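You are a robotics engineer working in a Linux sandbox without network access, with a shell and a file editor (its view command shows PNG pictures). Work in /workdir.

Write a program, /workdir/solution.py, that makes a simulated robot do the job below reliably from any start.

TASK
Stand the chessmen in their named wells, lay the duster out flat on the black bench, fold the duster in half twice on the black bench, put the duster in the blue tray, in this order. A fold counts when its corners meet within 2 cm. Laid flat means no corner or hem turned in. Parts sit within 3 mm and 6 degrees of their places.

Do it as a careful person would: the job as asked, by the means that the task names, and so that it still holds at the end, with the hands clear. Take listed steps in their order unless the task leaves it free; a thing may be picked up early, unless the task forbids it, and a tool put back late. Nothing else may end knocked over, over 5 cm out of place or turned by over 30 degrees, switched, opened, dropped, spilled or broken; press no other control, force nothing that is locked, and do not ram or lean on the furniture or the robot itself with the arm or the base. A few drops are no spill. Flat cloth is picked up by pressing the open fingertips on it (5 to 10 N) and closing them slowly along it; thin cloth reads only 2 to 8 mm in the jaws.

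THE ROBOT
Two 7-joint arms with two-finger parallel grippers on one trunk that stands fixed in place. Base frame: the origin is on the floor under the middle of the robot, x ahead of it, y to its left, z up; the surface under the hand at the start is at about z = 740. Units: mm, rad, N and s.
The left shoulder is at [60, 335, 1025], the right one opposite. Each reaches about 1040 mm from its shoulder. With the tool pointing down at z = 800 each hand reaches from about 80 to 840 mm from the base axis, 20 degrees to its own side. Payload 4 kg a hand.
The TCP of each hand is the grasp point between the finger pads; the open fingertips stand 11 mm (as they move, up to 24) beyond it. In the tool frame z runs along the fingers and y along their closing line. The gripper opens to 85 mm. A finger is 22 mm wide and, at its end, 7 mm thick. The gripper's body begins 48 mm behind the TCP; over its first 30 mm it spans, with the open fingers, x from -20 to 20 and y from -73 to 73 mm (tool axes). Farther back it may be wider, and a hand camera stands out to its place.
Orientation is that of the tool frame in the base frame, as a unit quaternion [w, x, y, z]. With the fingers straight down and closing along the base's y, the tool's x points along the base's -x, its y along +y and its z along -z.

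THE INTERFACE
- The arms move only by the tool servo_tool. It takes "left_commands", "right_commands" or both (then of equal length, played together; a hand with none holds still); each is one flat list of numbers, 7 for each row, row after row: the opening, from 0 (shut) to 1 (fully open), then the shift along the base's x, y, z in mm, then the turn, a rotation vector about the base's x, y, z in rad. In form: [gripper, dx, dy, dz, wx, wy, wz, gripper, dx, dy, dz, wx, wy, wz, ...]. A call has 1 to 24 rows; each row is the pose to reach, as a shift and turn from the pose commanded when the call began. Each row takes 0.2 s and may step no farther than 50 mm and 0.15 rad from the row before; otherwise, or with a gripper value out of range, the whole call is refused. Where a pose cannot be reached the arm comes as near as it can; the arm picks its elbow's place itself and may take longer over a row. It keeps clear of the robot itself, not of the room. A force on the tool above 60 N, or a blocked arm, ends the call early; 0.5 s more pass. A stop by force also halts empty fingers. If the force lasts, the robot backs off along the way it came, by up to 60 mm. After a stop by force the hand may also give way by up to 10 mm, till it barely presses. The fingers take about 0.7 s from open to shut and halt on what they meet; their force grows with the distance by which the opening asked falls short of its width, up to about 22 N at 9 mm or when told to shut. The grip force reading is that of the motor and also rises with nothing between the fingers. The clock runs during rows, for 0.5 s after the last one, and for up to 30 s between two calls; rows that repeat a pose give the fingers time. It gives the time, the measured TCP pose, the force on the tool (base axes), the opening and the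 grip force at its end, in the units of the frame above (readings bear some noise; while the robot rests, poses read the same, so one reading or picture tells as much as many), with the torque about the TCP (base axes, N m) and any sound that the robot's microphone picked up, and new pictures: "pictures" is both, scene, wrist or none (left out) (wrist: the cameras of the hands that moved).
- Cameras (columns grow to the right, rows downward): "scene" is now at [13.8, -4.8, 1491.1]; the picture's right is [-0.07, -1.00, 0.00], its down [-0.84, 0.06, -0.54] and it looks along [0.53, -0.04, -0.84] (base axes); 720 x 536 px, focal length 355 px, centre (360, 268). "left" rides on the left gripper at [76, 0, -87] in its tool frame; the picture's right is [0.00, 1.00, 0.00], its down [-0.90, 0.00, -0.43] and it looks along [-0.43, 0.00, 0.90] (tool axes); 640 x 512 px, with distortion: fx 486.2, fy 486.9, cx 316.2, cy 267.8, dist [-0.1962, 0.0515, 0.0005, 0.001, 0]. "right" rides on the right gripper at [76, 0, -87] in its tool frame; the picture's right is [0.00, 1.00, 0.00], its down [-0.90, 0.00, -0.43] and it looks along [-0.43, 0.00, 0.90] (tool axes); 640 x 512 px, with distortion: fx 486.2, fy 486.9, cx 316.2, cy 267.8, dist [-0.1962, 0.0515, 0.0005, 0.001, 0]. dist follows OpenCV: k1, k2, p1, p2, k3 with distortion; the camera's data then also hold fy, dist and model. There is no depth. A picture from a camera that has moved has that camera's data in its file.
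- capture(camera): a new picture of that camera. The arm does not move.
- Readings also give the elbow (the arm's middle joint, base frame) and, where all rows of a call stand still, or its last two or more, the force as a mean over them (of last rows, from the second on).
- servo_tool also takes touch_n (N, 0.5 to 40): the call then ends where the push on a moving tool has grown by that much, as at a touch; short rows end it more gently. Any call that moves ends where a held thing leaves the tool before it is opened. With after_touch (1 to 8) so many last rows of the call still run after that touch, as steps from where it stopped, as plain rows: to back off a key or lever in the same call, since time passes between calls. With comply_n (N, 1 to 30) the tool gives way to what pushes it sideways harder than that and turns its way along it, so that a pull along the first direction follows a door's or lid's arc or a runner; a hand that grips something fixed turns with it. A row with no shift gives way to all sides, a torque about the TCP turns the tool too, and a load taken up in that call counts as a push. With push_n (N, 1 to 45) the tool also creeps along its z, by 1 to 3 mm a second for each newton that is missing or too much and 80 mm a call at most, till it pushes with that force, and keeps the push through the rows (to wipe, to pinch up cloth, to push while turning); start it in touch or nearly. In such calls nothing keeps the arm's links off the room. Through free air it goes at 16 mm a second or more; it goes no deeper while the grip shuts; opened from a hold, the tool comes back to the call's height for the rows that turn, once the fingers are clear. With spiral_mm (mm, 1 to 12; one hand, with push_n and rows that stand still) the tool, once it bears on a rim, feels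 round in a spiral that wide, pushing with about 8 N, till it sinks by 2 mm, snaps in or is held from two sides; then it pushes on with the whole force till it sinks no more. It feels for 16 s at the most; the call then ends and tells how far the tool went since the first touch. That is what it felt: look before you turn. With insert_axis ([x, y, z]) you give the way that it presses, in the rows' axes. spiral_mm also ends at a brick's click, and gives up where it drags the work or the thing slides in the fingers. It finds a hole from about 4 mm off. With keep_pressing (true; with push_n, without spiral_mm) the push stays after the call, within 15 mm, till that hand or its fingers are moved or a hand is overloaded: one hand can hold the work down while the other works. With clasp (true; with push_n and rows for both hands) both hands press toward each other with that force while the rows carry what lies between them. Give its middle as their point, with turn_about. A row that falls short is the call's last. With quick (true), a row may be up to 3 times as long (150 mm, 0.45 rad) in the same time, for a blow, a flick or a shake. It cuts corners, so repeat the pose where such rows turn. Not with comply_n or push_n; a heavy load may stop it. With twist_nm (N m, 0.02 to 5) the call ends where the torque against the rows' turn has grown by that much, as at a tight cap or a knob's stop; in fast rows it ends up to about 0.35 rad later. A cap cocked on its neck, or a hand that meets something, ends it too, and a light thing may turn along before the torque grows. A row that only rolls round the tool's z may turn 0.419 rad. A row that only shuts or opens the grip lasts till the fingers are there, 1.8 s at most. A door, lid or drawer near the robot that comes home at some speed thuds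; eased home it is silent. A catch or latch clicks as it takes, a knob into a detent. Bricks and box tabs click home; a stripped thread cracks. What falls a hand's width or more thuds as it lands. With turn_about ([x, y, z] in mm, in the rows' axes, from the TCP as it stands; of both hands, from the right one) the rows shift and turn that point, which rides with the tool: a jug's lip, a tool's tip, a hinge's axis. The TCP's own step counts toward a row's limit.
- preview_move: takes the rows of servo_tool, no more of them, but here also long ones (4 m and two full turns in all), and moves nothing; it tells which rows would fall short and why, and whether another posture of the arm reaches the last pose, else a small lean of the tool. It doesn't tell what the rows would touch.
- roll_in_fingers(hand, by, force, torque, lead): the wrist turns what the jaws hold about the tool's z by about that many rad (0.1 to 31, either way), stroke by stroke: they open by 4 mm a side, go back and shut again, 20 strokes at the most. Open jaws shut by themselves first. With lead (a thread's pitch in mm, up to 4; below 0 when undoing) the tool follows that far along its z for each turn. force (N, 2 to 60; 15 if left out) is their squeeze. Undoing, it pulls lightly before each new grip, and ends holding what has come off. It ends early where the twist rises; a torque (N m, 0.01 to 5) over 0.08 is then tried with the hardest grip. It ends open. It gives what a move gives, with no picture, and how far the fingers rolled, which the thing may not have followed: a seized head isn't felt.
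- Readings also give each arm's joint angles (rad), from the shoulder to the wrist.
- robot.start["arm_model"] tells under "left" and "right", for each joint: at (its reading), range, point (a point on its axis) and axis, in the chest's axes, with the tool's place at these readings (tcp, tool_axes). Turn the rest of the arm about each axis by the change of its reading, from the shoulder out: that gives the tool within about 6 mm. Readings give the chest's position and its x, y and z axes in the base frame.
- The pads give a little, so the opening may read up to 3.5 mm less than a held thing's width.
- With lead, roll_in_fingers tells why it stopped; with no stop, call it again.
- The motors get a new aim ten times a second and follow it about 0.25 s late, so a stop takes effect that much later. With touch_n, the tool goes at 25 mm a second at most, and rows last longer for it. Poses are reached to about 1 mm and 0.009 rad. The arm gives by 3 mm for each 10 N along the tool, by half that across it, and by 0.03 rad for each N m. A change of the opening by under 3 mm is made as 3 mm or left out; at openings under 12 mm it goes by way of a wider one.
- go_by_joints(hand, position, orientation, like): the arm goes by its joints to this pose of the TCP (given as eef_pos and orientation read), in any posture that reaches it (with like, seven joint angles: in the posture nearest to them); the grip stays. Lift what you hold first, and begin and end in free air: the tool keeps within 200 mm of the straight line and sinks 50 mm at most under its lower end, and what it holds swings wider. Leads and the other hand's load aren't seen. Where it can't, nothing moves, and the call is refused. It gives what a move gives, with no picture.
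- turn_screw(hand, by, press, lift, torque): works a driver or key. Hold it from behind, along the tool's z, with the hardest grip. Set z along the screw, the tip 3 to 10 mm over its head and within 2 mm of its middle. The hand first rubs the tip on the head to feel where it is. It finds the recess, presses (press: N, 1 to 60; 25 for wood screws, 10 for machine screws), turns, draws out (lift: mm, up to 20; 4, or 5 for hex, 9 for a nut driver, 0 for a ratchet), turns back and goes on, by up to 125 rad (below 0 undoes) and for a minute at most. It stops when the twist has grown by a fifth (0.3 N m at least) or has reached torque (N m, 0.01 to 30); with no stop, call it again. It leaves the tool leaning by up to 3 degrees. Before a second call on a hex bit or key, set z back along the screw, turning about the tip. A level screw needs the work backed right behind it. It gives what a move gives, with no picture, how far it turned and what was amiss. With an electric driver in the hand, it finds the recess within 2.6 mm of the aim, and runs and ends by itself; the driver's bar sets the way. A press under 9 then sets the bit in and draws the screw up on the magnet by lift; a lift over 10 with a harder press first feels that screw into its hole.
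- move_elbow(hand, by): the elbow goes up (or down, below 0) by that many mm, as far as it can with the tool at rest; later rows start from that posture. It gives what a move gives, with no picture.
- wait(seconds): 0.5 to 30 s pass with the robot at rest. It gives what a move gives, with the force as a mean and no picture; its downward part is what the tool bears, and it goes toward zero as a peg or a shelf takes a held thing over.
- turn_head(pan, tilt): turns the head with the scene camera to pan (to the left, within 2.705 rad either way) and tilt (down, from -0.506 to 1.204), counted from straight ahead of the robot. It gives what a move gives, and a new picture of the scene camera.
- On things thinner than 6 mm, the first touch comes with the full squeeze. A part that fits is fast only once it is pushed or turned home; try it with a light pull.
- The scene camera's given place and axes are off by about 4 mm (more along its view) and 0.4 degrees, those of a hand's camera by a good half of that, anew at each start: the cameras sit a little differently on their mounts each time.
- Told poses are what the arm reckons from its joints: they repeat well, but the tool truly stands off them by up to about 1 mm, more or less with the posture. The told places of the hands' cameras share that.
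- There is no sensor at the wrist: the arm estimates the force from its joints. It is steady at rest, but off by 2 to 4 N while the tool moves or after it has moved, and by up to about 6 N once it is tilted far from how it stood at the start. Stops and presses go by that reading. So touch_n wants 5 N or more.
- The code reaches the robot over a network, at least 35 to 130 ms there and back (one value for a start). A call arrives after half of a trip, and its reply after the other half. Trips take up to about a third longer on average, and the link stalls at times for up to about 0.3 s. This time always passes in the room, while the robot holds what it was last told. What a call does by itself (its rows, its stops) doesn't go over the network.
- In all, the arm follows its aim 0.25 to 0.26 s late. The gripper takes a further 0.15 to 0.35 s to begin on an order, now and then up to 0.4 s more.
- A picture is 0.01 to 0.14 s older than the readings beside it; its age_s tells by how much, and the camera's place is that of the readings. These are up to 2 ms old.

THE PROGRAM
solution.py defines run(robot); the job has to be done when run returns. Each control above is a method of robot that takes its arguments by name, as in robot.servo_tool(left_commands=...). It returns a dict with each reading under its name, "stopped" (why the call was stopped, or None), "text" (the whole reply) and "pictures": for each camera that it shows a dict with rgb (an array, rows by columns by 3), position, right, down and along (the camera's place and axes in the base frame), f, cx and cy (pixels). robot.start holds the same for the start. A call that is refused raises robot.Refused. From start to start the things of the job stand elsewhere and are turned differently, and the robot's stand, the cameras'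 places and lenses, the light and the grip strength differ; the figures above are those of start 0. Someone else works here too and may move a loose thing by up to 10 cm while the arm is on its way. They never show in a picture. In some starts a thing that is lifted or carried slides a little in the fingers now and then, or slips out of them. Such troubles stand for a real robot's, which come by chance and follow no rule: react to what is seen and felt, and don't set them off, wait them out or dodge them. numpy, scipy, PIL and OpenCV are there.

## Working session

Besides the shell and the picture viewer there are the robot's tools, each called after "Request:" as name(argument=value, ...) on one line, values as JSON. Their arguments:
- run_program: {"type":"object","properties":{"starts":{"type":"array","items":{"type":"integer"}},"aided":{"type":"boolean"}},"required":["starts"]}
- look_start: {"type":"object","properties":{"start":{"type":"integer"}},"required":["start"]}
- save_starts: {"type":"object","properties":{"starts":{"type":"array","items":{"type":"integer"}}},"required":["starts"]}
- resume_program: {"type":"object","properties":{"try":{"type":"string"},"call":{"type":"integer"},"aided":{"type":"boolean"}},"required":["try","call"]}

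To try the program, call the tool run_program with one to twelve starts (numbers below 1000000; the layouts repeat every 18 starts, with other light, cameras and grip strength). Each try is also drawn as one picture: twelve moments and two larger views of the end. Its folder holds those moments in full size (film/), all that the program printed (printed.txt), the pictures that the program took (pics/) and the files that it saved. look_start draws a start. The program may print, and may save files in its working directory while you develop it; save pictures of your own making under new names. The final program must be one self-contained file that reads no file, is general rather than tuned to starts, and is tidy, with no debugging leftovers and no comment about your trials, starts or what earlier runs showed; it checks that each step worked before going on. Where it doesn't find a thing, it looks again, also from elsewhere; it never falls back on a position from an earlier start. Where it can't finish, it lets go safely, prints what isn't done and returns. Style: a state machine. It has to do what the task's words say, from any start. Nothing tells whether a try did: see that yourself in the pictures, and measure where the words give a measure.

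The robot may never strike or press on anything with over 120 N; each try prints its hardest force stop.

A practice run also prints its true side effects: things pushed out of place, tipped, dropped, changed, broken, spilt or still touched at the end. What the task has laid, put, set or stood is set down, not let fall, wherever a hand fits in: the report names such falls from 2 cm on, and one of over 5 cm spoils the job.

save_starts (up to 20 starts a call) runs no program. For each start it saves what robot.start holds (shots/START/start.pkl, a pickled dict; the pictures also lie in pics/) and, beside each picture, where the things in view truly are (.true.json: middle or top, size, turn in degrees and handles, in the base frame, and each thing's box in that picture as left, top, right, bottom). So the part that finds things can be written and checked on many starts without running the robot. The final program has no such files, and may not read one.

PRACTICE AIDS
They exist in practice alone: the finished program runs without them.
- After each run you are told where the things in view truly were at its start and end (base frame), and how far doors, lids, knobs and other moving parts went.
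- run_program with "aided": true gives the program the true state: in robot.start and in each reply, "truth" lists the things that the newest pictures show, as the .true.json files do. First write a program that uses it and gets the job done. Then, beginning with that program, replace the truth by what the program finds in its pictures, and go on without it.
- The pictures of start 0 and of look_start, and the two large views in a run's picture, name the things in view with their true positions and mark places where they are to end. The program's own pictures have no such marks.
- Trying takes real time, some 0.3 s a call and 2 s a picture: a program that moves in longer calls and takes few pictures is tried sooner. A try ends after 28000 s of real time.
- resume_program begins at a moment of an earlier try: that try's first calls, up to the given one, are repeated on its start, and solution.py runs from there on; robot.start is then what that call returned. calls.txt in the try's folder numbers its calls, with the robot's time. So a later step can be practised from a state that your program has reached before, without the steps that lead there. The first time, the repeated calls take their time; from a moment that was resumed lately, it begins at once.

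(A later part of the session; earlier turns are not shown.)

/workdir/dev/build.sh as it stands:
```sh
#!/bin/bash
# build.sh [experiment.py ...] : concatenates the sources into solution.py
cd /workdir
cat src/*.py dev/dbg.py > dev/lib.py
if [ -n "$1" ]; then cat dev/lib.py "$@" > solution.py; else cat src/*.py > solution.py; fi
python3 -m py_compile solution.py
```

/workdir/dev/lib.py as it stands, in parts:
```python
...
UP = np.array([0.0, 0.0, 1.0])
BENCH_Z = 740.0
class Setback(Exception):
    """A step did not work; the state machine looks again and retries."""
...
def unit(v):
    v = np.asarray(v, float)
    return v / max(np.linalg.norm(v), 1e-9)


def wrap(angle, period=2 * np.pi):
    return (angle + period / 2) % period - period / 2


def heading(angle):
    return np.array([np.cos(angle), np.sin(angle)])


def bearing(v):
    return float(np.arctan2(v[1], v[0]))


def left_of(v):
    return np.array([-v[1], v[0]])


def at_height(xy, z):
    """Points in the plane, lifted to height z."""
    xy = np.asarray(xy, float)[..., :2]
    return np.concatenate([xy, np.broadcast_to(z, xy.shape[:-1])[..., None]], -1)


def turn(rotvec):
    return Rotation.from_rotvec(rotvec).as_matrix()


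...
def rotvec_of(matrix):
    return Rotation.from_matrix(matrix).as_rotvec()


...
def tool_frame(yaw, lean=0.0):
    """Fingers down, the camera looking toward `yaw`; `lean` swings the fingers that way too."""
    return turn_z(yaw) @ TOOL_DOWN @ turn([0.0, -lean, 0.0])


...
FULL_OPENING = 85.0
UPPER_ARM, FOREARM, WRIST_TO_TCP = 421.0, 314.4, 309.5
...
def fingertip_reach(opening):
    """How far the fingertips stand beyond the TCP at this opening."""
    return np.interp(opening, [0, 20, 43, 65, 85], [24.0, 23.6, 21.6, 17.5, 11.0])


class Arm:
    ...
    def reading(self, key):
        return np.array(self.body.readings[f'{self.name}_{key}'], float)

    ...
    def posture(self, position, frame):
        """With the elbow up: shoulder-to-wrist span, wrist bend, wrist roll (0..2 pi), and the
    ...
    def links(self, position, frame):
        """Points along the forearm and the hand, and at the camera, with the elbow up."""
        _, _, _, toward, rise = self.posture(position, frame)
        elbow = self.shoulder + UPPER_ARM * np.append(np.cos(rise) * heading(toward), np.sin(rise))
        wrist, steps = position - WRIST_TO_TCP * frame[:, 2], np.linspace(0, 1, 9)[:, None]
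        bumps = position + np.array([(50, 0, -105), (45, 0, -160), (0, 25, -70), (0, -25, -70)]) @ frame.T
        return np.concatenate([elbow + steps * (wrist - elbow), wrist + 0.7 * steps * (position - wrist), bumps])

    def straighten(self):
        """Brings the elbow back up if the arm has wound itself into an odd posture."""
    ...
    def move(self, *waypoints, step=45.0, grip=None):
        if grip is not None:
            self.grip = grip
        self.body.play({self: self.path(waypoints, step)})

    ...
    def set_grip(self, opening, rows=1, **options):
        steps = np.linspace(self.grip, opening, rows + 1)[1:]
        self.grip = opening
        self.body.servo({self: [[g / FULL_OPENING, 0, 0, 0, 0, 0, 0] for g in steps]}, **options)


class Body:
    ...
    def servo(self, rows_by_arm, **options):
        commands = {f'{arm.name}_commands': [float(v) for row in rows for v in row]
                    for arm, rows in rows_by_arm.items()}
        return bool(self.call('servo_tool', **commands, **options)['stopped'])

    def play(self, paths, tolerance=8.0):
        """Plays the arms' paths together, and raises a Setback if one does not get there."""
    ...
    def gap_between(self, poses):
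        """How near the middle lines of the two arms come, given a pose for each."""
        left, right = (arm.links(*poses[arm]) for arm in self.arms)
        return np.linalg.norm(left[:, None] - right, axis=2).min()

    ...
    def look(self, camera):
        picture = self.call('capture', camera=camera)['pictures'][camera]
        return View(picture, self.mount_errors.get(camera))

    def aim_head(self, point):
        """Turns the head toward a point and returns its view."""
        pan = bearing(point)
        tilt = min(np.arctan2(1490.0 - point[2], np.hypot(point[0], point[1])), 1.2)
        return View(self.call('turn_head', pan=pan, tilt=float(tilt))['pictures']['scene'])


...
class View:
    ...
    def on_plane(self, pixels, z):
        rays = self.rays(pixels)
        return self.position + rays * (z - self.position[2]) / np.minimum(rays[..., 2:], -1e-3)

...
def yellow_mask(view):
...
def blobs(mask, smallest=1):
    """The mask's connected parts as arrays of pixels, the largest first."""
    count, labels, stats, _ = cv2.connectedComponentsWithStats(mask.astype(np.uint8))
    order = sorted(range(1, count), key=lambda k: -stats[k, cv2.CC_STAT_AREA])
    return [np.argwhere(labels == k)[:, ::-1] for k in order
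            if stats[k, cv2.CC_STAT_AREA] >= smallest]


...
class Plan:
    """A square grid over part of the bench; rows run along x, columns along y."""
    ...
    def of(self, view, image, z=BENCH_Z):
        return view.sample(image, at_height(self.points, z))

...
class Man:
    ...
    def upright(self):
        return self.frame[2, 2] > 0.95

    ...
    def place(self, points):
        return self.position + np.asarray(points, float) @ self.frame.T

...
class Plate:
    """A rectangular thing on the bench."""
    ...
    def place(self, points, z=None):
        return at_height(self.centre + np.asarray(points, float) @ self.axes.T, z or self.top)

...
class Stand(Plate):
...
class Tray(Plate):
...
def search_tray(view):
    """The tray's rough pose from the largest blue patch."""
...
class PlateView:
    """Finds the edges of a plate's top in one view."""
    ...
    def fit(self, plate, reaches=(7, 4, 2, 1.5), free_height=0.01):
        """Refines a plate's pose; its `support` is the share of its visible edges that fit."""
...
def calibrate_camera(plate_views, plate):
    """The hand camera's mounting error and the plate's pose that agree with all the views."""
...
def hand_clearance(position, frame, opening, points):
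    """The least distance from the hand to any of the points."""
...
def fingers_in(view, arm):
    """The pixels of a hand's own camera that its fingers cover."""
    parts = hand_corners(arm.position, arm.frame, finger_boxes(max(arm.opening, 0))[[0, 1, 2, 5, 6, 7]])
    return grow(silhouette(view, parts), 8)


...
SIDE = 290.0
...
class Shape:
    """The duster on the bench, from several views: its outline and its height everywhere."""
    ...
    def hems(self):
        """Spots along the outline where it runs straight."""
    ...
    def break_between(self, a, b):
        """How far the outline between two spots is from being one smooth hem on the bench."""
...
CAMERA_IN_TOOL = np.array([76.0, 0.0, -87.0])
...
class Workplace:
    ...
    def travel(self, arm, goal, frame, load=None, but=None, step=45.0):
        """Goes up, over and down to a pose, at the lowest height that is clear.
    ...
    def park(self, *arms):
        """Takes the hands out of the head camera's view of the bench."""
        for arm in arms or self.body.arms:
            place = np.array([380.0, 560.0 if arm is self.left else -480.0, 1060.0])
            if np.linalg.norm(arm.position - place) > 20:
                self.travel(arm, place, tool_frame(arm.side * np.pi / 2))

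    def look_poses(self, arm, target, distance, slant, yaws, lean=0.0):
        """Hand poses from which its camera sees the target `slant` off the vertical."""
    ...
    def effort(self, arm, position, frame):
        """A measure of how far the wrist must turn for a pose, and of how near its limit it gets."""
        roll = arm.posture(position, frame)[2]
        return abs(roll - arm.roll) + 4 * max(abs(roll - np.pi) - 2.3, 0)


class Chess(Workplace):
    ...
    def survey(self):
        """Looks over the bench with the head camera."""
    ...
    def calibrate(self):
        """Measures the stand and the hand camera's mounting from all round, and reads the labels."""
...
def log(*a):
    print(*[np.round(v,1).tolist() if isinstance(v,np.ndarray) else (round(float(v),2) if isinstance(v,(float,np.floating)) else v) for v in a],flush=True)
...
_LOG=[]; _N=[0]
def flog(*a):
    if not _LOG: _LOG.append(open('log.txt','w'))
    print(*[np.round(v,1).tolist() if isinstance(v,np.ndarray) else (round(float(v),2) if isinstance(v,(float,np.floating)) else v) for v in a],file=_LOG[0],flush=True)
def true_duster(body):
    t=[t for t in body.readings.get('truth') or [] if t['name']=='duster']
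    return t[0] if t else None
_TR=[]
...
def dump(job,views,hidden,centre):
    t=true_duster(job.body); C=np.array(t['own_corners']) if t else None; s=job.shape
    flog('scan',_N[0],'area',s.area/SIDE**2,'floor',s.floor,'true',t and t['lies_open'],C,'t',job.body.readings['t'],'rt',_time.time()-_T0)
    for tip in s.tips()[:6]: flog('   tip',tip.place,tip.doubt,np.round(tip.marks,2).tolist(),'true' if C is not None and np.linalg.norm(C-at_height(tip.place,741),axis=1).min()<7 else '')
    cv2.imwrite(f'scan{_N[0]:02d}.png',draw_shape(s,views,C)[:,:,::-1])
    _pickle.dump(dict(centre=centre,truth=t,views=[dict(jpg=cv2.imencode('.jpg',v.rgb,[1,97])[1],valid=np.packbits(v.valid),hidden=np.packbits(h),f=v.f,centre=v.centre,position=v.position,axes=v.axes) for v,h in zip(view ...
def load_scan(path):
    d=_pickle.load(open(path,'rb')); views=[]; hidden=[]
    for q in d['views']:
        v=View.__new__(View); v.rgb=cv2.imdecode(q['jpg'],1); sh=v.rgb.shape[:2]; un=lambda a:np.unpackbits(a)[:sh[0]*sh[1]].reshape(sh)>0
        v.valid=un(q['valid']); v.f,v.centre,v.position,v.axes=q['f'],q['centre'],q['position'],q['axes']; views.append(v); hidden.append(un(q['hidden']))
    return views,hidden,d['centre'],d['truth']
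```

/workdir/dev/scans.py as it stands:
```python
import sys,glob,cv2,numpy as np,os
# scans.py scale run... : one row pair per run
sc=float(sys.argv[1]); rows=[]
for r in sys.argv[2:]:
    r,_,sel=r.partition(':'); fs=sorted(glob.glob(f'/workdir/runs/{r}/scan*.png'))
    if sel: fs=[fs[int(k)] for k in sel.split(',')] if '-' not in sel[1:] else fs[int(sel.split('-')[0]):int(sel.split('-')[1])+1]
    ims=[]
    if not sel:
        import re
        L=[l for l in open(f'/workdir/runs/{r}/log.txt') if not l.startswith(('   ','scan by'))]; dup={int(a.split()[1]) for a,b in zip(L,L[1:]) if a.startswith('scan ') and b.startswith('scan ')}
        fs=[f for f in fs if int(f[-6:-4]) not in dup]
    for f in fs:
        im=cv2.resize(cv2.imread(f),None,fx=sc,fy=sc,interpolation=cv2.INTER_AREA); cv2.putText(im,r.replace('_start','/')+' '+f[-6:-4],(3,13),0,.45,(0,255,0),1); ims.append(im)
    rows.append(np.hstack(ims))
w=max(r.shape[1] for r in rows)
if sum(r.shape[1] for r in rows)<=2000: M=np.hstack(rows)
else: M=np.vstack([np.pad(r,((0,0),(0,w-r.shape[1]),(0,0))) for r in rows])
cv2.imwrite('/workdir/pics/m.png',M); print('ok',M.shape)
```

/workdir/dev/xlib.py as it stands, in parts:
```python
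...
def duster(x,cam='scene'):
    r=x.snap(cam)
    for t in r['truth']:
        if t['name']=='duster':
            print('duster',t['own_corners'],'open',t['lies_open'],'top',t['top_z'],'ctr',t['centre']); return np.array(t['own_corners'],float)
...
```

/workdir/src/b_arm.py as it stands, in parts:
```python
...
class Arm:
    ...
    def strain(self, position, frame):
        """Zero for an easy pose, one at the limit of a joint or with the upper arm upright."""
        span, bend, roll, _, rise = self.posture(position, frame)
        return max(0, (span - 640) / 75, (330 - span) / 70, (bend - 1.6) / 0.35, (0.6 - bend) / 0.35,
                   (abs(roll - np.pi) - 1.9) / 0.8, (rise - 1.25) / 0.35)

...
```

```bash
cd /workdir && cp -r src /workdir/dev/src_v1 && cat > src/m_clothjob.py <<'EOF'


# ---------------------------------------------------------------- handling the duster

PRESS = 7.0
SCAN_HEIGHT, SCAN_RADIUS = 420.0, 95.0
CAMERA_TILT = 0.445
UPRIGHT = np.zeros(3)


class Hold:
    """Where and how a hand pinches the duster; the pleat that it raises runs along `body`."""

    def __init__(self, arm, place, body, opening):
        self.arm, self.place, self.opening = arm, np.array(place, float), opening
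        self.body = body          # the way from the fingers into the cloth
        self.yaw = bearing(body)
        self.turn = 0.0           # how far the hand turns before it lets go

    def pose(self, rise=0.0):
        return at_height(self.place, BENCH_Z + fingertip_reach(self.opening) + rise), tool_frame(self.yaw)


def fingertip_pose(arm, tip, frame):
    """The shut hand's pose with its fingertips at `tip`, leaning from `frame` only as far as reach demands."""
    axis = np.cross(-UP, at_height(unit(tip[:2] - arm.shoulder[:2]), 0))
    for swing in itertools.chain([0], *((a, -a) for a in np.radians(np.arange(2, 62, 2)))):
        leaning = turn(swing * axis) @ frame
        position = tip - fingertip_reach(0) * leaning[:, 2]
        if 280 < np.linalg.norm(position - WRIST_TO_TCP * leaning[:, 2] - arm.shoulder) < 695:
            break
    return position, leaning


class Carry:
    """One hold, or two (left, right) that are moved like the ends of a bar.

    A station is the bar's middle, the fingertips' height over the bench, the share of the
    bar's swing and of the hands' turns that is done, and the hands' lean.
    """

    def __init__(self, holds, swing=0.0):
        self.holds, self.swing = holds, swing
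        self.arms = [hold.arm for hold in holds]
        self.width = np.linalg.norm(holds[0].place - holds[-1].place)

    @property
    def middle(self):
        return (self.holds[0].place + self.holds[-1].place) / 2

    def bar(self, share=1.0):
        return heading(bearing(self.holds[0].place - self.holds[-1].place) + share * self.swing)

    def poses(self, hold, stations):
        end = self.width / 2 * (1 if hold is self.holds[0] else -1)
        return [fingertip_pose(hold.arm, at_height(middle + end * self.bar(share), BENCH_Z + rise),
                               turn(lean) @ tool_frame(hold.yaw + share * hold.turn))
                for middle, rise, share, lean in stations]

    def ways(self, stations):
        return {hold.arm: self.poses(hold, stations) for hold in self.holds}

    def rising(self, goal, rise):
        """Stations that lift what is held and bring it over a place."""
        return [(self.middle + gone * (goal - self.middle), 30 + climbed * (rise - 30), gone, UPRIGHT)
                for climbed, gone in ((0.5, 0), (0.8, 0.15), (0.95, 0.4), (1, 0.7), (1, 1))]


def find_front_edge(view):
    """The x of the bench's front edge: its lit top begins behind its shaded face."""
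    plan = Plan((170, -240), (450, 240), 2.0)
    shade = np.log(np.median(plan.of(view, view.rgb[..., 2]), 1) + 5)
    return plan.points[ndimage.gaussian_filter1d(shade, 1.5, order=1).argmax(), 0, 0] + 8


class Handling(Workplace):
    """Ways to look at the duster, to pinch it, to carry it and to let it go."""

    def __init__(self, robot):
        super().__init__(robot)
        self.front = self.lane = self.shape = None

    def find_tray(self):
        """Measures the tray, and with it the right hand camera's mounting."""
        arm, views = self.right, []
        view = self.body.aim_head((480, -250, BENCH_Z))
        tray, self.front = search_tray(view), find_front_edge(view)
        if tray is None:
            raise Setback('the tray is not to be seen')
        self.body.mount_errors.pop('right', None)
        self.tray, arm.grip = tray, FULL_OPENING
        for roll, distance in ((0.9, 340), (2.4, 270), (3.9, 340), (5.4, 270)):
            yaws = bearing(tray.centre - arm.shoulder[:2]) + roll + np.array([0, 0.3, -0.3, 0.6, -0.6])
            poses = self.look_poses(arm, tray.place((0, 0)), distance, 0.2, yaws, lean=-0.2)
            if poses:
                self.travel(arm, *poses[0][1:])
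                view = self.body.look('right')
                seen = PlateView(Tray, view, fingers_in(view, arm))
                found = seen.fit(search_tray(view) or tray, (14, 7, 4, 2, 1.5), free_height=3)
                flog('tray view',found.pose,found.support,len(seen.which)) #DBG
                if found.support > 0.6:
                    if np.linalg.norm(found.centre - tray.centre) > 20:
                        views = []
                    self.tray = tray = found
                    views.append(seen)
        if len(views) < 3:
            raise Setback('the tray could not be measured')
        self.body.mount_errors['right'], self.tray, gap = calibrate_camera(views, tray)
        flog('tray',self.body.mount_errors['right'][:3],np.degrees(self.body.mount_errors['right'][3:])*10,self.tray.pose,gap,'front',self.front) #DBG

    def choose_lane(self):
        """Finds a clear place for the flat duster, with a run-up behind it."""
        front = self.front
        square = Plan((-SIDE / 2, -SIDE / 2), (SIDE / 2 + 1, SIDE / 2 + 1), SIDE / 10).points.reshape(-1, 2)
        run_up = Plan((SIDE / 2, -SIDE / 2), (330, SIDE / 2 + 1), SIDE / 10).points.reshape(-1, 2)
        best = (np.inf, None)
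        for pose in itertools.product(front + np.arange(190, 275, 14), np.arange(-250, 100, 10),
                                      np.radians([-15, -8, 0, 8])):
            lane = Plate(*pose)
            lying, swept = lane.place(square, BENCH_Z), lane.place(run_up, BENCH_Z)
            gaps = [self.tray.distance(lying).min() * 1.5, self.stand.distance(lying).min(),
                    self.stand.distance(swept).min() + 15, (lying[:, 0].min() - front) * 1.5]
            cost = np.sum(np.exp(-np.array(gaps) / 25)) + (abs(pose[1] + 40) + abs(pose[0] - 470)) / 2000 + abs(pose[2]) / 3
            if cost < best[0]:
                best = (cost, lane)
        self.lane = lane = best[1]
        lane.front, lane.back = (front - lane.centre[0]) - abs(np.tan(lane.yaw)) * SIDE / 2, 330.0
        if self.leaflet:
            local = lane.local(self.leaflet.points)
            lane.back = min([lane.back, *local[np.abs(local[:, 1]) < SIDE / 2 + 15, 0] - 20])
        flog('lane',lane.pose,np.degrees(lane.yaw),lane.front,lane.back,best[0]) #DBG

    def spot_duster(self):
        """The duster's rough place, by the head camera."""
        view = self.body.aim_head((480, -80, BENCH_Z))
        found = blobs(yellow_mask(view), 150)
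        if not found:
            raise Setback('the duster is not to be seen')
        places = view.on_plane(found[0], BENCH_Z + 10)[:, :2]
        return (places.min(0) + places.max(0)) / 2

    def stand_by(self, arm):
        """The pose where a hand waits, clear of the duster and of the other hand's view."""
        position = np.array([450.0, -70.0 + 450.0 * arm.side, 1000.0])
        return position, tool_frame(bearing(arm.shoulder - position), -0.2)

    def scan(self, centre):
        """Looks down on the duster from four places with a hand camera."""
        options = []
        for arm, yaw in itertools.product(self.body.arms, np.arange(24) * np.pi / 12):
            poses = []
            for corner in range(4):
                aside = at_height(SCAN_RADIUS * heading(yaw + np.pi / 4 + corner * np.pi / 2), 0)
                frame = turn(np.cross(UP, aside) / SCAN_HEIGHT) @ tool_frame(yaw, -CAMERA_TILT)
                poses.append((at_height(centre, BENCH_Z + SCAN_HEIGHT) + aside - frame @ CAMERA_IN_TOOL, frame))
            cost = max(arm.strain(*pose) for pose in poses) + 0.05 * self.effort(arm, *poses[0])
            options.append((cost + 10 * (arm.name not in self.body.mount_errors), arm, poses))
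        cost, arm, poses = min(options, key=lambda option: option[0])
        other = self.left if arm is self.right else self.right
        flog('scan by',arm.name,cost) #DBG
        arm.grip = FULL_OPENING
        away = other.path([self.stand_by(other)])
        self.body.play({arm: arm.path([(None, None)] * min(len(away) - 1, 3) + poses[:1]), other: away})
        other.straighten()
        views, hidden = [], []
        for pose in poses:
            if views:
                arm.move(pose)
            views.append(self.body.look(arm.name))
            hidden.append(fingers_in(views[-1], arm))
        arm.straighten()
        self.shape = Shape(views, hidden, centre)
        dump(self, views, hidden, centre) #DBG
        return self.shape

    def hand_risk(self, arm, poses, obstacles):
        """How hard it is for an arm to pass through these poses; infinite if it cannot."""
        rolls = [arm.posture(*pose)[2] for pose in poses]
        strain = max(arm.strain(*pose) for pose in poses)
        if strain > 1.05 or np.abs(np.diff(rolls)).max() > 2:
            return np.inf
        gap = min(hand_clearance(*pose, 40, obstacles) for pose in poses)
        return np.inf if gap < 6 else 1.5 * strain ** 2 + 3 / gap

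    def arrange(self, carry, stations, turns):
        """Gives each hand its best yaw and turn (cost, angle) for the stations; tells the cost."""
        obstacles, choices = self.obstacles(), []
        for hold, options in zip(carry.holds, turns):
            choices.append([])
            for hold.yaw in bearing(hold.body) + np.array([0, np.pi]):
                if hold.place[0] < self.front + 32 or hand_clearance(*hold.pose(), hold.opening, obstacles) < 7:
                    continue
                for cost, hold.turn in options:
                    poses = [hold.pose(), hold.pose(110), *carry.poses(hold, stations)]
                    cost += self.hand_risk(hold.arm, poses, obstacles)
                    if cost < np.inf:
                        choices[-1].append((cost, hold.yaw, hold.turn, poses))
                        break
        best = (np.inf, ())
        for choice in itertools.product(*choices):
            cost = sum(option[0] for option in choice)
            if len(choice) > 1 and cost < best[0]:
                gap = min(self.body.gap_between(dict(zip(carry.arms, pair)))
                          for pair in zip(choice[0][3], choice[1][3]))
                cost += np.inf if gap < 104 else max(150 - gap, 0) / 30
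            best = min(best, (cost, choice), key=lambda option: option[0])
        for hold, (_, yaw, angle, _) in zip(carry.holds, best[1]):
            hold.yaw, hold.turn = yaw, angle
        return best[0]

    def glide(self, ways, step=30.0):
        """Moves the hands in step through their waypoints (position, frame)."""
        paths = {arm: [(arm.grip, arm.position, arm.frame)] for arm in ways}
        for goals in zip(*ways.values()):
            legs = [(path, goal - path[-1][1], rotvec_of(frame @ path[-1][2].T))
                    for path, (goal, frame) in zip(paths.values(), goals)]
            count = int(np.ceil(max(max(np.linalg.norm(shift) / step, np.linalg.norm(rotvec) / 0.13, 1)
                                    for _, shift, rotvec in legs)))
            for path, shift, rotvec in legs:
                grip, position, frame = path[-1]
                path += [(grip, position + t * shift, turn(t * rotvec) @ frame)
                         for t in np.arange(1, count + 1) / count]
        self.body.play({arm: path[1:] for arm, path in paths.items()}, tolerance=12)

    def lift(self, arms, by, step=30.0):
        self.glide({arm: [(arm.position + by * UP, arm.frame)] for arm in arms}, step)

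    def press(self, holds, force=PRESS):
        self.body.servo({h.arm: [[h.arm.grip / FULL_OPENING, 0, 0, 0, 0, 0, 0]] * 8 for h in holds},
                        push_n=force)

    def hover(self, holds):
        """Brings the open hands over their holds, the nearer one first."""
        for arm in self.body.arms:
            if all(hold.arm is not arm for hold in holds):
                arm.move(self.stand_by(arm))
        for hold in sorted(holds, key=lambda h: np.linalg.norm(h.arm.position[:2] - h.place)):
            hold.arm.grip = hold.opening
            self.travel(hold.arm, *hold.pose(110))

    def pinch(self, holds):
        """Presses the open fingertips on the cloth and closes them along it."""
        for hold in holds:
            hold.arm.grip = hold.opening
        self.glide({h.arm: [h.pose(35)] for h in holds})
        self.glide({h.arm: [h.pose(6)] for h in holds}, 10)
        self.press(holds)
        count, rows = int(max(hold.opening for hold in holds) / 9), {}
        for hold in holds:
            openings = [*np.linspace(hold.opening, 14, count)[1:], 0]
            rows[hold.arm] = [[opening / FULL_OPENING, 0, 0, 0, 0, 0, 0] for opening in openings]
            hold.arm.grip = 0.0
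        self.body.servo(rows, push_n=PRESS)
        self.body.servo({h.arm: [[0, 0, 0, rise, 0, 0, 0] for rise in (6, 14, 22, 30)] for h in holds})
        for h in holds: flog('  pinched',h.arm.name,h.place,h.opening,h.arm.opening) #DBG

    def take_up(self, holds):
        """Pinches at all the holds, deeper in the cloth where it fails."""
        self.hover(holds)
        missing = holds
        for _ in range(3):
            self.pinch(missing)
            missing = [hold for hold in holds if hold.arm.opening < 1.3]
            if not missing:
                return
            for hold in missing:
                hold.place, hold.opening = hold.place + 6 * hold.body, hold.opening + 7
                hold.arm.set_grip(hold.opening)
        raise Setback('the duster could not be pinched')

    def check_grip(self, carry):
        if min(arm.opening for arm in carry.arms) < 0.9:
            raise Setback('the duster slipped from the fingers')

    def tension(self):
        bar = unit(self.left.position - self.right.position)
        return (self.right.reading('contact_force') - self.left.reading('contact_force')) @ bar / 2

    def stretch(self, carry, widest):
        """Draws the hands apart, step by step, until the cloth between them is just taut."""
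        for _ in range(30):
            apart = self.left.position - self.right.position
            carry.width, tension = np.linalg.norm(apart), self.tension()
            if tension > 3.2 or carry.width > widest:
                break
            self.body.servo({arm: [[0, *3 * arm.side * unit(apart), 0, 0, 0]] for arm in carry.arms})
            self.check_grip(carry)
        flog('  stretched',carry.width,tension,self.left.opening,self.right.opening) #DBG
        carry.width -= max(tension - 2.5, 0)

    def shake(self, carry):
        swing = at_height(45 * left_of(carry.bar()), 0)
        rows = [[0, *(k * swing), 0, 0, 0] for k in (1, 1, -1, -1, 1, 1, -1, -1, 0, 0, 0, 0, 0)]
        self.body.servo({arm: rows for arm in carry.arms}, quick=True)

    def unpinch(self, holds):
        """Presses the fingertips down and opens them, which spreads the pleat again.

        Of two hands' fingers, the inner ones stay put, so that the cloth between them stays taut.
        """
        self.press(holds, 5.0)
        middle, rows = np.mean([hold.arm.position for hold in holds], 0), {}
        for hold in holds:
            closing = at_height(hold.arm.frame[:, 1], 0)
            outward = closing * np.clip(2 * closing @ unit(hold.arm.position - middle), -1, 1)
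            rows[hold.arm] = [[o / FULL_OPENING, *outward * o / 2, 0, 0, 0]
                              for o in np.linspace(14, hold.opening + 2, 3)]
            hold.arm.grip = hold.opening + 2
        self.body.servo(rows, push_n=5.0)
        self.body.servo({h.arm: [[h.arm.grip / FULL_OPENING, 0, 0, rise, 0, 0, 0]
                                 for rise in (10, 25, 60, 100, 140)] for h in holds})


class Cloth(Handling):
    """States that lay out, fold and put away the duster."""

    @staticmethod
    def hold_at(arm, spot):
        """A pinch whose pleat runs straight into the cloth, so that it turns no corner or hem in."""
        return Hold(arm, spot.place + (35 if spot.is_tip else 16) * spot.inward, spot.inward, 40)

    def pair_cost(self, a, b):
        """Low for two spots that are likely to be the ends of one hem."""
        length, along = np.linalg.norm(b.place - a.place), unit(b.place - a.place)
        if length < 135:
            return np.inf
        cost = sum(spot.doubt if spot.is_tip else 3.5 + spot.doubt for spot in (a, b)) - min(length, SIDE) / 70
        cost += 2 * np.clip(self.shape.break_between(a, b) - 0.7, 0, 2) + 3 * (not a.is_tip and not b.is_tip)
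        facing = min(a.inward @ along, -b.inward @ along)
        return cost + 20 * max(facing - 0.8, 0) + 8 * (length > SIDE + 12)

    def laying(self, trail, length):
        """Stations that drag the hanging duster down onto the lane, or in over the bench's front edge."""
        lane, spare = self.lane, length - 265
        if trail > 0:
            end = max(-SIDE / 2 + 22 - spare, lane.front + 45)
            start = min(end + length + 145, lane.back)
            profile = [(start, length + 45), (start - 10, length - 10), (start - 110, length - 75),
                       (end + 100, 45), (end, 25), (end, 4)]
        else:
            end, edge = SIDE / 2 - 22 + spare, lane.front
            profile = [(edge - 35, length + 45), (edge - 35, 100), (edge + 30, 45), (end - 60, 25), (end, 18), (end, 4)]
        return [(lane.place((along, 0), BENCH_Z)[:2], rise, 1, UPRIGHT) for along, rise in profile]

    def plan_spread(self, spots, arms, trail=None):
        """Cost, carry and stations for hanging the duster by one or two spots and laying it out."""
        holds = [self.hold_at(arm, spot) for arm, spot in zip(arms, spots)]
        carry, (forward, across) = Carry(holds), self.lane.axes.T
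        if len(holds) > 1:
            carry.swing = wrap(bearing(across) - bearing(carry.bar(0)))
            ahead = -left_of(carry.bar(0))
            sides = [hold.body @ ahead for hold in holds]
            trail = np.sign(sum(sides) + 0.004 * (self.shape.centre - carry.middle) @ ahead)
            goals = [forward * (np.sign(side) if abs(side) > 0.3 else trail) - across * arm.side * spot.is_tip
                     for arm, side, spot in zip(arms, sides, spots)]
        else:
            goals = [forward * trail]
        turns = [[(2 * abs(angle) * (1 - share), angle * share) for share in (1, 0.75, 0.5, 0.25)]
                 for angle in (wrap(bearing(goal) - hold.yaw) for goal, hold in zip(goals, holds))]
        by_corners = len(spots) > 1 and all(spot.is_tip and spot.doubt < 6 for spot in spots)
        length = 265 if by_corners else 320 if len(spots) > 1 else 350
        rising = carry.rising(self.lane.place((120 if trail > 0 else -100, 0), BENCH_Z)[:2], length + 70)
        laying = self.laying(trail, length)
        return self.arrange(carry, rising + laying, turns) + 0.8 * (trail > 0), carry, rising, laying

    def best_spread(self):
        tips, best = self.shape.tips()[:6], (np.inf,)
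        options = [(13 + tip.doubt, [tip], [arm], trail)
                   for tip in tips[:4] for arm in self.body.arms for trail in (-1, 1)]
        for a, b in itertools.combinations(tips + self.shape.hems()[:30], 2):
            cost = self.pair_cost(a, b)
            options += [(cost, pair, self.body.arms, None) for pair in ([a, b], [b, a])
                        if unit(pair[0].place - pair[1].place) @ self.lane.axes[:, 1] > -0.45]
        for cost, *option in sorted(options, key=lambda option: option[0])[:120]:
            if cost + 1 >= best[0]:
                break
            extra, *plan = self.plan_spread(*option)
            if cost + extra < best[0]:
                best = (cost + extra, *plan)
                self.note=''.join('c' if p.is_tip else 'h' for p in option[0])+('-' if plan[2][0][0][0]<plan[2][-1][0][0] else '+'); said=(cost,extra,self.note,*[(p.place.round().tolist(),round(p.doubt,1)) for p in option[0]]) #DBG
        if best[0] == np.inf:
            raise Setback('the duster is out of reach')
        flog(' spread',*said) #DBG
        return best[1:]

    def spread(self):
        """Hangs the duster by the best spots that show, and drags it out over the lane."""
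        carry, rising, laying = self.best_spread()
        self.take_up(carry.holds)
        carry.width = np.linalg.norm(carry.holds[0].place - carry.holds[-1].place)
        self.glide(carry.ways(rising), 40)
        self.check_grip(carry)
        if len(carry.holds) > 1:
            self.stretch(carry, 300)
            self.glide(carry.ways(rising[-1:]))
        self.shake(carry)
        self.glide(carry.ways(laying), 28)
        self.unpinch(carry.holds)
        self.note+=f'{carry.width:.0f}' #DBG
EOF
python3 - <<'EOF'
p='/workdir/src/b_arm.py'; s=open(p).read()
s=s.replace('''        """Points along the forearm and the hand, and at the camera, with the elbow up."""''','''        """Points along the arm and the hand, and at the camera, with the elbow up."""''')
s=s.replace('''        return np.concatenate([elbow + steps * (wrist - elbow), wrist + 0.7 * steps * (position - wrist), bumps])''','''        return np.concatenate([elbow + 0.5 * steps[::2] * (self.shoulder - elbow), elbow + steps * (wrist - elbow),
                               wrist + 0.7 * steps * (position - wrist), bumps])''')
open(p,'w').write(s)
EOF
cat > dev/e_flat.py <<'EOF'
class Both(Cloth,Chess): pass
def run(robot):
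    job=Both(robot); b=job.body; L,R=b.arms
    job.survey(); job.calibrate(); job.park(L); job.find_tray(); job.park(R); job.choose_lane()
    c=job.spot_duster(); hist=[]; N=8
    for it in range(N+1):
      try:
        s=job.scan(c)
        if not s.whole or np.linalg.norm(s.centre-c)>110: s=job.scan((s.outline.min(0)+s.outline.max(0))/2)
        t=true_duster(b); hist.append(f"{t['lies_open']:.2f}" if t else '?'); flog('CALL',_TR[1])
        if (t and t['lies_open']>=.97) or it==N: break
        t0=_time.process_time(); job.note=''; job.spread(); hist.append('['+job.note+']')
        c=job.lane.centre
      except Setback as e:
        hist.append('[ERR'+job.note+']'); flog('ERR',e)
        try:
            for a in b.arms:
                if a.grip<5 and a.opening>.9: a.shift((790-a.position[2])*UP) if a.position[2]>800 else None
            for a in b.arms: a.set_grip(60); a.shift(max(900-a.position[2],10)*UP); a.straighten()
            job.park(); c=job.spot_duster()
        except Setback as e: hist.append('ERR2'); flog('ERR2',e); break
    print(*hist,round(_time.time()-_T0))
EOF
dev/build.sh dev/e_flat.py && cat > dev/t_plan.py <<'EOF'
import sys,time,re,pickle,glob; sys.path.insert(0,'dev')
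import lib
from lib import *
lib._LOG.append(sys.stdout)
class Both(Cloth,Chess): pass
class Fake:
    def __init__(s,n): s.start=pickle.load(open(f'shots/{n}/start.pkl','rb'))
def offline(n):
    import json
    job=Both(Fake(n)); g={}
    for f in glob.glob(f'shots/{n}/pics/*.true.json'):
        d=json.load(open(f)); d=d if isinstance(d,list) else d.get('things',d); g.update({t['name']:t for t in d})
    st=g['cream show stand']; job.stand=Stand(*st['centre'][:2],np.radians(st['yaw']))
    be=g['black bench']['top'] if 'black bench' in g else [610,80]
    job.tray=Tray(be[0]-170,be[1]-360,0); job.front=be[0]-390; job.choose_lane(); return job
if __name__=='__main__':
  for n in (2,4,6,9,10,14):
    job=offline(n)
    for k in (0,3,5):
        views,hidden,c,t=load_scan(f'runs/024_start{n}/scan{k:02d}.pkl'); job.shape=Shape(views,hidden,c)
        t0=time.time()
        try: job.best_spread()
        except Setback as e: print(e)
        print(n,k,round(time.time()-t0,1))
EOF
python3 dev/t_plan.py
```

```text
lane [480.0, 30.0, 0.0] 0.0 -260.0 330.0 0.14
 spread 21.23 0.91 c- ([617.0, 97.0], 8.2)
2 0 0.2
 spread 3.1 4.13 ch+ ([315.0, 62.0], 0.9) ([433.0, -76.0], 1.2)
2 3 0.4
 spread 23.18 0.91 h- ([364.0, -41.0], 10.2)
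2 5 1.2
lane [480.0, -50.0, 0.0] 0.0 -260.0 330.0 0.49
 spread 24.05 1.12 c- ([432.0, -15.0], 11.0)
4 0 0.1
 spread 7.54 3.18 cc+ ([642.0, 37.0], 0.8) ([457.0, -184.0], 5.9)
4 3 0.6
 spread -0.31 3.16 cc+ ([409.0, 107.0], 3.1) ([409.0, -149.0], 0.3)
4 5 0.6
lane [480.0, -140.0, 0.0] 0.0 -260.0 330.0 0.35
 spread 18.17 0.82 c- ([436.0, 85.0], 5.2)
6 0 0.1
 spread 11.12 7.04 ch+ ([670.0, -22.0], 6.5) ([474.0, -95.0], 1.1)
6 3 4.7
 spread 17.7 0.87 c- ([462.0, -191.0], 4.7)
6 5 0.2
lane [502.0, 0.0, 0.0] 0.0 -232.0 330.0 0.06
 spread 15.35 3.57 cc- ([648.0, 149.0], 6.1) ([589.0, -65.0], 8.4)
9 0 0.0
 spread 9.58 3.53 ch- ([617.0, -8.0], 0.3) ([394.0, -73.0], 7.4)
9 3 1.0
 spread 10.76 3.19 hc+ ([619.0, 57.0], 7.2) ([375.0, 1.0], 1.9)
9 5 0.8
lane [552.0, -10.0, 0.0] 0.0 -232.0 330.0 0.09
 spread 21.72 1.1 c- ([676.0, 247.0], 8.7)
10 0 0.3
 spread 19.57 2.97 hh+ ([353.0, -38.0], 5.1) ([654.0, -34.0], 4.6)
10 3 4.6
the duster is out of reach
10 5 8.3
lane [494.0, -40.0, 0.0] 0.0 -274.0 330.0 0.25
 spread 19.81 1.26 c- ([496.0, 204.0], 6.8)
14 0 0.8
 spread 9.4 3.92 hc+ ([618.0, 27.0], 0.8) ([377.0, -81.0], 4.1)
14 3 1.3
the duster is out of reach
14 5 4.5
```

```bash
cd /workdir && cat > /tmp/t.py <<'EOF'
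import sys; sys.path.insert(0,'dev')
from t_plan import *
job=offline(14)
views,hidden,c,t=load_scan(f'runs/024_start14/scan05.pkl'); job.shape=s=Shape(views,hidden,c)
a=s.tips()[0]; b=min(s.hems(),key=lambda h:np.linalg.norm(h.place-[491,-79]))
old=job.hand_risk
def hr(arm,poses,obs):
    r=old(arm,poses,obs); print(arm.name,r); print(np.round([arm.posture(*p) for p in poses],2).T); print([round(hand_clearance(*p,40,obs)) for p in poses]); return r
job.hand_risk=hr
np.set_printoptions(linewidth=200,suppress=True)
print(a.place,a.inward,b.place,b.inward); print(job.plan_spread([a,b],job.body.arms)[0])
EOF
python3 /tmp/t.py | head -60
```

```text
lane [494.0, -40.0, 0.0] 0.0 -274.0 330.0 0.25
[456.02800083 148.55168021] [-0.55948152 -0.82884282] [491.         -78.25695724] [-0.99998192 -0.00601295]
left 1.588912617758185
[[436.21 461.07 504.93 566.97 602.4  614.91 615.65 511.65 335.94 346.44 620.72 673.9  672.67]
 [  0.53   0.83   1.13   1.45   1.62   1.68   1.68   1.55   0.62   0.47   1.02   1.19   1.16]
 [  4.64   4.64   4.64   4.63   4.63   4.62   4.61   5.07   5.07   4.89   4.39   4.35   4.35]
 [ -0.52  -0.52  -0.52  -0.54  -0.59  -0.64  -0.69  -1.14  -1.14  -0.96  -0.46  -0.42  -0.42]
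 [  0.86   1.07   1.21   1.28   1.29   1.29   1.28   1.6    1.29   1.1    0.6    0.45   0.43]]
[40, 40, 40, 40, 40, 40, 40, 40, 40, 40, 40, 40, 40]
left 1.588912617758185
[[436.21 461.07 504.93 566.97 602.4  614.91 615.65 511.65 335.94 346.44 620.72 673.9  672.67]
 [  0.53   0.83   1.13   1.45   1.62   1.68   1.68   1.55   0.62   0.47   1.02   1.19   1.16]
 [  1.5    1.5    1.5    1.49   1.49   1.48   1.47   1.93   1.93   1.75   1.25   1.21   1.21]
 [ -0.52  -0.52  -0.52  -0.54  -0.59  -0.64  -0.69  -1.14  -1.14  -0.96  -0.46  -0.42  -0.42]
 [  0.86   1.07   1.21   1.28   1.29   1.29   1.28   1.6    1.29   1.1    0.6    0.45   0.43]]
[40, 40, 40, 40, 40, 40, 40, 40, 40, 40, 40, 40, 40]
right inf
[[490.15 512.39 552.19 598.05 613.76 604.86 584.42 473.62 284.32 287.32 589.76 645.51 644.21]
 [  0.65   0.92   1.2    1.5    1.64   1.67   1.65   1.57   0.6    0.35   0.94   1.09   1.06]
 [  2.59   2.59   2.59   2.6    2.6    2.61   2.61   2.14   2.14   2.35   2.8    2.83   2.83]
 [  0.55   0.55   0.55   0.55   0.54   0.54   0.53   1.     1.     0.8    0.34   0.31   0.31]
 [  0.78   0.97   1.09   1.18   1.25   1.32   1.4    1.77   1.39   1.17   0.66   0.53   0.51]]
[40, 40, 40, 40, 40, 40, 40, 40, 40, 40, 40, 40, 40]
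right inf
[[490.15 512.39 552.19 598.05 613.76 604.86 584.42 473.62 284.32 287.32 589.76 645.51 644.21]
 [  0.65   0.92   1.2    1.5    1.64   1.67   1.65   1.57   0.6    0.35   0.94   1.09   1.06]
 [  2.59   2.59   2.59   2.6    2.6    2.61   2.62   2.14   2.14   2.35   2.8    2.84   2.84]
 [  0.55   0.55   0.55   0.55   0.54   0.54   0.53   1.     1.     0.8    0.34   0.31   0.31]
 [  0.78   0.97   1.09   1.18   1.25   1.32   1.4    1.77   1.39   1.17   0.66   0.53   0.51]]
[40, 40, 40, 40, 40, 40, 40, 40, 40, 40, 40, 40, 40]
right inf
[[490.15 512.39 552.19 598.05 613.76 604.86 584.42 473.62 284.32 287.32 589.76 645.51 644.21]
 [  0.65   0.92   1.2    1.5    1.64   1.67   1.65   1.57   0.6    0.35   0.94   1.09   1.06]
 [  2.59   2.59   2.59   2.6    2.6    2.61   2.62   2.15   2.15   2.35   2.81   2.84   2.84]
 [  0.55   0.55   0.55   0.55   0.54   0.54   0.53   1.     1.     0.8    0.34   0.31   0.31]
 [  0.78   0.97   1.09   1.18   1.25   1.32   1.4    1.77   1.39   1.17   0.66   0.53   0.51]]
[40, 40, 40, 40, 40, 40, 40, 40, 40, 40, 40, 40, 40]
right inf
[[490.15 512.39 552.19 598.05 613.76 604.86 584.42 473.62 284.32 287.32 589.76 645.51 644.21]
 [  0.65   0.92   1.2    1.5    1.64   1.67   1.65   1.57   0.6    0.35   0.94   1.09   1.06]
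 [  2.59   2.59   2.59   2.6    2.6    2.61   2.62   2.15   2.15   2.35   2.81   2.84   2.84]
 [  0.55   0.55   0.55   0.55   0.54   0.54   0.53   1.     1.     0.8    0.34   0.31   0.31]
 [  0.78   0.97   1.09   1.18   1.25   1.32   1.4    1.77   1.39   1.17   0.66   0.53   0.51]]
[40, 40, 40, 40, 40, 40, 40, 40, 40, 40, 40, 40, 40]
right inf
[[490.15 512.39 552.19 598.05 613.76 604.86 584.42 473.62 284.32 287.32 589.76 645.51 644.21]
 [  0.65   0.92   1.2    1.5    1.64   1.67   1.65   1.57   0.6    0.35   0.94   1.09   1.06]
 [  5.74   5.74   5.74   5.74   5.74   5.75   5.76   5.28   5.28   5.49   5.94   5.98   5.98]
 [  0.55   0.55   0.55   0.55   0.54   0.54   0.53   1.     1.     0.8    0.34   0.31   0.31]
 [  0.78   0.97   1.09   1.18   1.25   1.32   1.4    1.77   1.39   1.17   0.66   0.53   0.51]]
[40, 40, 40, 40, 40, 40, 40, 40, 40, 40, 40, 40, 40]
right inf
[[490.15 512.39 552.19 598.05 613.76 604.86 584.42 473.62 284.32 287.32 589.76 645.51 644.21]
 [  0.65   0.92   1.2    1.5    1.64   1.67   1.65   1.57   0.6    0.35   0.94   1.09   1.06]
 [  5.74   5.74   5.74   5.74   5.74   5.75   5.76   5.29   5.29   5.49   5.95   5.98   5.98]
 [  0.55   0.55   0.55   0.55   0.54   0.54   0.53   1.     1.     0.8    0.34   0.31   0.31]
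 [  0.78   0.97   1.09   1.18   1.25   1.32   1.4    1.77   1.39   1.17   0.66   0.53   0.51]]
[40, 40, 40, 40, 40, 40, 40, 40, 40, 40, 40, 40, 40]
right inf
[[490.15 512.39 552.19 598.05 613.76 604.86 584.42 473.62 284.32 287.32 589.76 645.51 644.21]
```

```bash
cd /workdir && python3 - <<'EOF'
p='/workdir/src/b_arm.py'; s=open(p).read()
s=s.replace('''        """Zero for an easy pose, one at the limit of a joint or with the upper arm upright."""''','''        """Zero for an easy pose, one at the limit of a joint; an upright upper arm adds a little."""''')
s=s.replace('''(abs(roll - np.pi) - 1.9) / 0.8, (rise - 1.25) / 0.35)''','''(abs(roll - np.pi) - 1.9) / 0.8, min((rise - 1.25) / 0.35, 0.7))''')
open(p,'w').write(s)
EOF
dev/build.sh dev/e_flat.py; python3 dev/t_plan.py | grep -v lane
```

```text
 spread 18.25 1.77 cc- ([600.0, 259.0], 8.6) ([586.0, 20.0], 9.1)
2 0 0.1
 spread 3.1 4.13 ch+ ([315.0, 62.0], 0.9) ([433.0, -76.0], 1.2)
2 3 0.4
 spread 21.11 1.98 ch- ([526.0, -33.0], 10.4) ([306.0, -125.0], 6.7)
2 5 0.5
 spread 24.05 1.12 c- ([432.0, -15.0], 11.0)
4 0 0.1
 spread 7.54 3.18 cc+ ([642.0, 37.0], 0.8) ([457.0, -184.0], 5.9)
4 3 0.6
 spread -0.31 3.16 cc+ ([409.0, 107.0], 3.1) ([409.0, -149.0], 0.3)
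4 5 0.7
 spread 18.17 0.82 c- ([436.0, 85.0], 5.2)
6 0 0.1
 spread 6.22 1.21 cc- ([489.0, -13.0], 2.8) ([715.0, -203.0], 3.6)
6 3 0.1
 spread 17.7 0.87 c- ([462.0, -191.0], 4.7)
6 5 0.3
 spread 15.35 2.24 cc- ([648.0, 149.0], 6.1) ([589.0, -65.0], 8.4)
9 0 0.1
 spread 7.98 2.7 ch- ([617.0, -8.0], 0.3) ([373.0, -63.0], 5.7)
9 3 0.4
 spread 10.76 3.19 hc+ ([619.0, 57.0], 7.2) ([375.0, 1.0], 1.9)
9 5 0.7
 spread 21.72 1.1 c- ([676.0, 247.0], 8.7)
10 0 0.3
 spread 19.57 2.95 hh- ([654.0, -34.0], 4.6) ([353.0, -38.0], 5.1)
10 3 4.1
the duster is out of reach
10 5 6.2
 spread 16.98 2.77 cc- ([519.0, 181.0], 7.8) ([519.0, -12.0], 7.9)
14 0 0.3
 spread 9.4 3.92 hc+ ([618.0, 27.0], 0.8) ([377.0, -81.0], 4.1)
14 3 0.8
 spread 0.71 1.62 ch- ([456.0, 149.0], 0.3) ([491.0, -78.0], 0.2)
14 5 0.1
```

```bash
cd /workdir && cat > /tmp/t.py <<'EOF'
import sys; sys.path.insert(0,'dev')
from t_plan import *
job=offline(10)
views,hidden,c,t=load_scan(f'runs/024_start10/scan05.pkl'); job.shape=s=Shape(views,hidden,c)
print([(t.place.round(),round(t.doubt,1)) for t in s.tips()],len(s.hems()))
old=job.hand_risk
def hr(arm,poses,obs):
    r=old(arm,poses,obs); print(arm.name,r); print(np.round([arm.posture(*p) for p in poses],2).T); print([round(hand_clearance(*p,40,obs)) for p in poses]); return r
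job.hand_risk=hr
np.set_printoptions(linewidth=200,suppress=True)
print(job.plan_spread([s.tips()[0]],[job.right],-1)[0])
EOF
python3 /tmp/t.py | head -24; python3 dev/scans.py 1 024_start10:3,4,5,6
```

```text
lane [552.0, -10.0, 0.0] 0.0 -232.0 330.0 0.09
[(array([819.,   4.]), 10.3), (array([508., -12.]), 10.6), (array([798.,  27.]), 10.6), (array([801., -32.]), 11.0), (array([ 629., -102.]), 11.1), (array([810.,  -3.]), 17.0), (array([603., -85.]), 20.1)] 34
right inf
[[801.46 815.26 684.93 693.42 687.04 686.8  691.94 594.09 422.26 445.5  686.68 693.4  692.4 ]
 [  1.63   1.76   1.     1.22   1.39   1.63   1.91   1.67   0.75   0.65   1.14   1.01   0.99]
 [  2.65   2.65   2.65   2.63   2.6    2.54   2.45   2.18   2.18   2.3    2.67   2.71   2.71]
 [  0.44   0.44   0.44   0.47   0.52   0.59   0.69   0.97   0.97   0.84   0.47   0.43   0.43]
 [  0.06   0.19   0.67   0.82   0.97   1.04   1.04   1.37   1.12   0.95   0.42   0.37   0.36]]
[40, 40, 40, 40, 40, 40, 40, 40, 40, 40, 40, 40, 40]
right inf
[[801.46 815.26 684.93 693.42 687.04 686.8  691.94 594.09 422.26 445.5  686.68 693.4  692.4 ]
 [  1.63   1.76   1.     1.22   1.39   1.63   1.91   1.67   0.75   0.65   1.14   1.01   0.99]
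 [  2.65   2.65   2.65   2.63   2.59   2.53   2.44   2.16   2.16   2.29   2.66   2.69   2.69]
 [  0.44   0.44   0.44   0.47   0.52   0.59   0.69   0.97   0.97   0.84   0.47   0.43   0.43]
 [  0.06   0.19   0.67   0.82   0.97   1.04   1.04   1.37   1.12   0.95   0.42   0.37   0.36]]
[40, 40, 40, 40, 40, 40, 40, 40, 40, 40, 40, 40, 40]
right inf
[[801.46 815.26 684.93 693.42 687.04 686.8  691.94 594.09 422.26 445.5  686.68 693.4  692.4 ]
 [  1.63   1.76   1.     1.22   1.39   1.63   1.91   1.67   0.75   0.65   1.14   1.01   0.99]
 [  2.65   2.65   2.65   2.63   2.59   2.52   2.43   2.15   2.15   2.28   2.65   2.68   2.68]
 [  0.44   0.44   0.44   0.47   0.52   0.59   0.69   0.97   0.97   0.84   0.47   0.43   0.43]
 [  0.06   0.19   0.67   0.82   0.97   1.04   1.04   1.37   1.12   0.95   0.42   0.37   0.36]]
[40, 40, 40, 40, 40, 40, 40, 40, 40, 40, 40, 40, 40]
right inf
ok (880, 1760, 3)
```

```bash
cd /workdir && python3 - <<'EOF'
p='/workdir/src/m_clothjob.py'; s=open(p).read()
s=s.replace('''    def pose(self, rise=0.0):
        return at_height(self.place, BENCH_Z + fingertip_reach(self.opening) + rise), tool_frame(self.yaw)
''','''    def pose(self, rise=0.0):
        """The hand over the hold; far out it leans, in the way that keeps both fingertips level."""
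        for lean in (0, 0.1, -0.1, 0.2, -0.2, 0.3, -0.3):
            frame = tool_frame(self.yaw, lean)
            position = at_height(self.place, BENCH_Z + 11 * abs(lean)) - fingertip_reach(self.opening) * frame[:, 2]
            if np.linalg.norm(position + 110 * UP - WRIST_TO_TCP * frame[:, 2] - self.arm.shoulder) < 712:
                break
        return position + rise * UP, frame
''')
s=s.replace('''            end, edge = SIDE / 2 - 22 + spare, lane.front
''','''            edge = lane.front
            end = np.clip(edge + length + 50, SIDE / 2 - 22, max(680 - lane.centre[0], SIDE / 2 - 22))
''')
s=s.replace('''        lane, spare = self.lane, length - 265
        if trail > 0:
            end = max(-SIDE / 2 + 22 - spare, lane.front + 45)''','''        lane = self.lane
        if trail > 0:
            end = max(SIDE / 2 - 3 - length, lane.front + 60)''')
s=s.replace("(abs(pose[1] + 40) + abs(pose[0] - 470)) / 2000","(abs(pose[1] + 40) + 4 * abs(pose[0] - 470)) / 2000")
open(p,'w').write(s)
EOF
dev/build.sh dev/e_flat.py; python3 dev/t_plan.py | tail -24
```

```text
6 3 0.1
 spread 17.7 0.87 c- ([462.0, -191.0], 4.7)
6 5 0.3
lane [474.0, 0.0, 0.0] 0.0 -204.0 330.0 0.08
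 spread 15.35 2.19 cc- ([648.0, 149.0], 6.1) ([589.0, -65.0], 8.4)
9 0 0.1
 spread 7.98 2.7 ch- ([617.0, -8.0], 0.3) ([373.0, -63.0], 5.7)
9 3 0.3
 spread 10.76 3.14 hc+ ([619.0, 57.0], 7.2) ([375.0, 1.0], 1.9)
9 5 0.6
lane [524.0, -10.0, 0.0] 0.0 -204.0 330.0 0.18
 spread 21.72 1.2 c- ([676.0, 247.0], 8.7)
10 0 0.3
 spread 19.57 2.93 hh+ ([353.0, -38.0], 5.1) ([654.0, -34.0], 4.6)
10 3 3.4
the duster is out of reach
10 5 6.5
lane [480.0, -40.0, 0.0] 0.0 -260.0 330.0 0.27
 spread 16.98 2.77 cc- ([519.0, 181.0], 7.8) ([519.0, -12.0], 7.9)
14 0 0.5
 spread 9.4 4.11 hc+ ([618.0, 27.0], 0.8) ([377.0, -81.0], 4.1)
14 3 0.8
 spread 0.71 1.62 ch- ([456.0, 149.0], 0.3) ([491.0, -78.0], 0.2)
14 5 0.2
```

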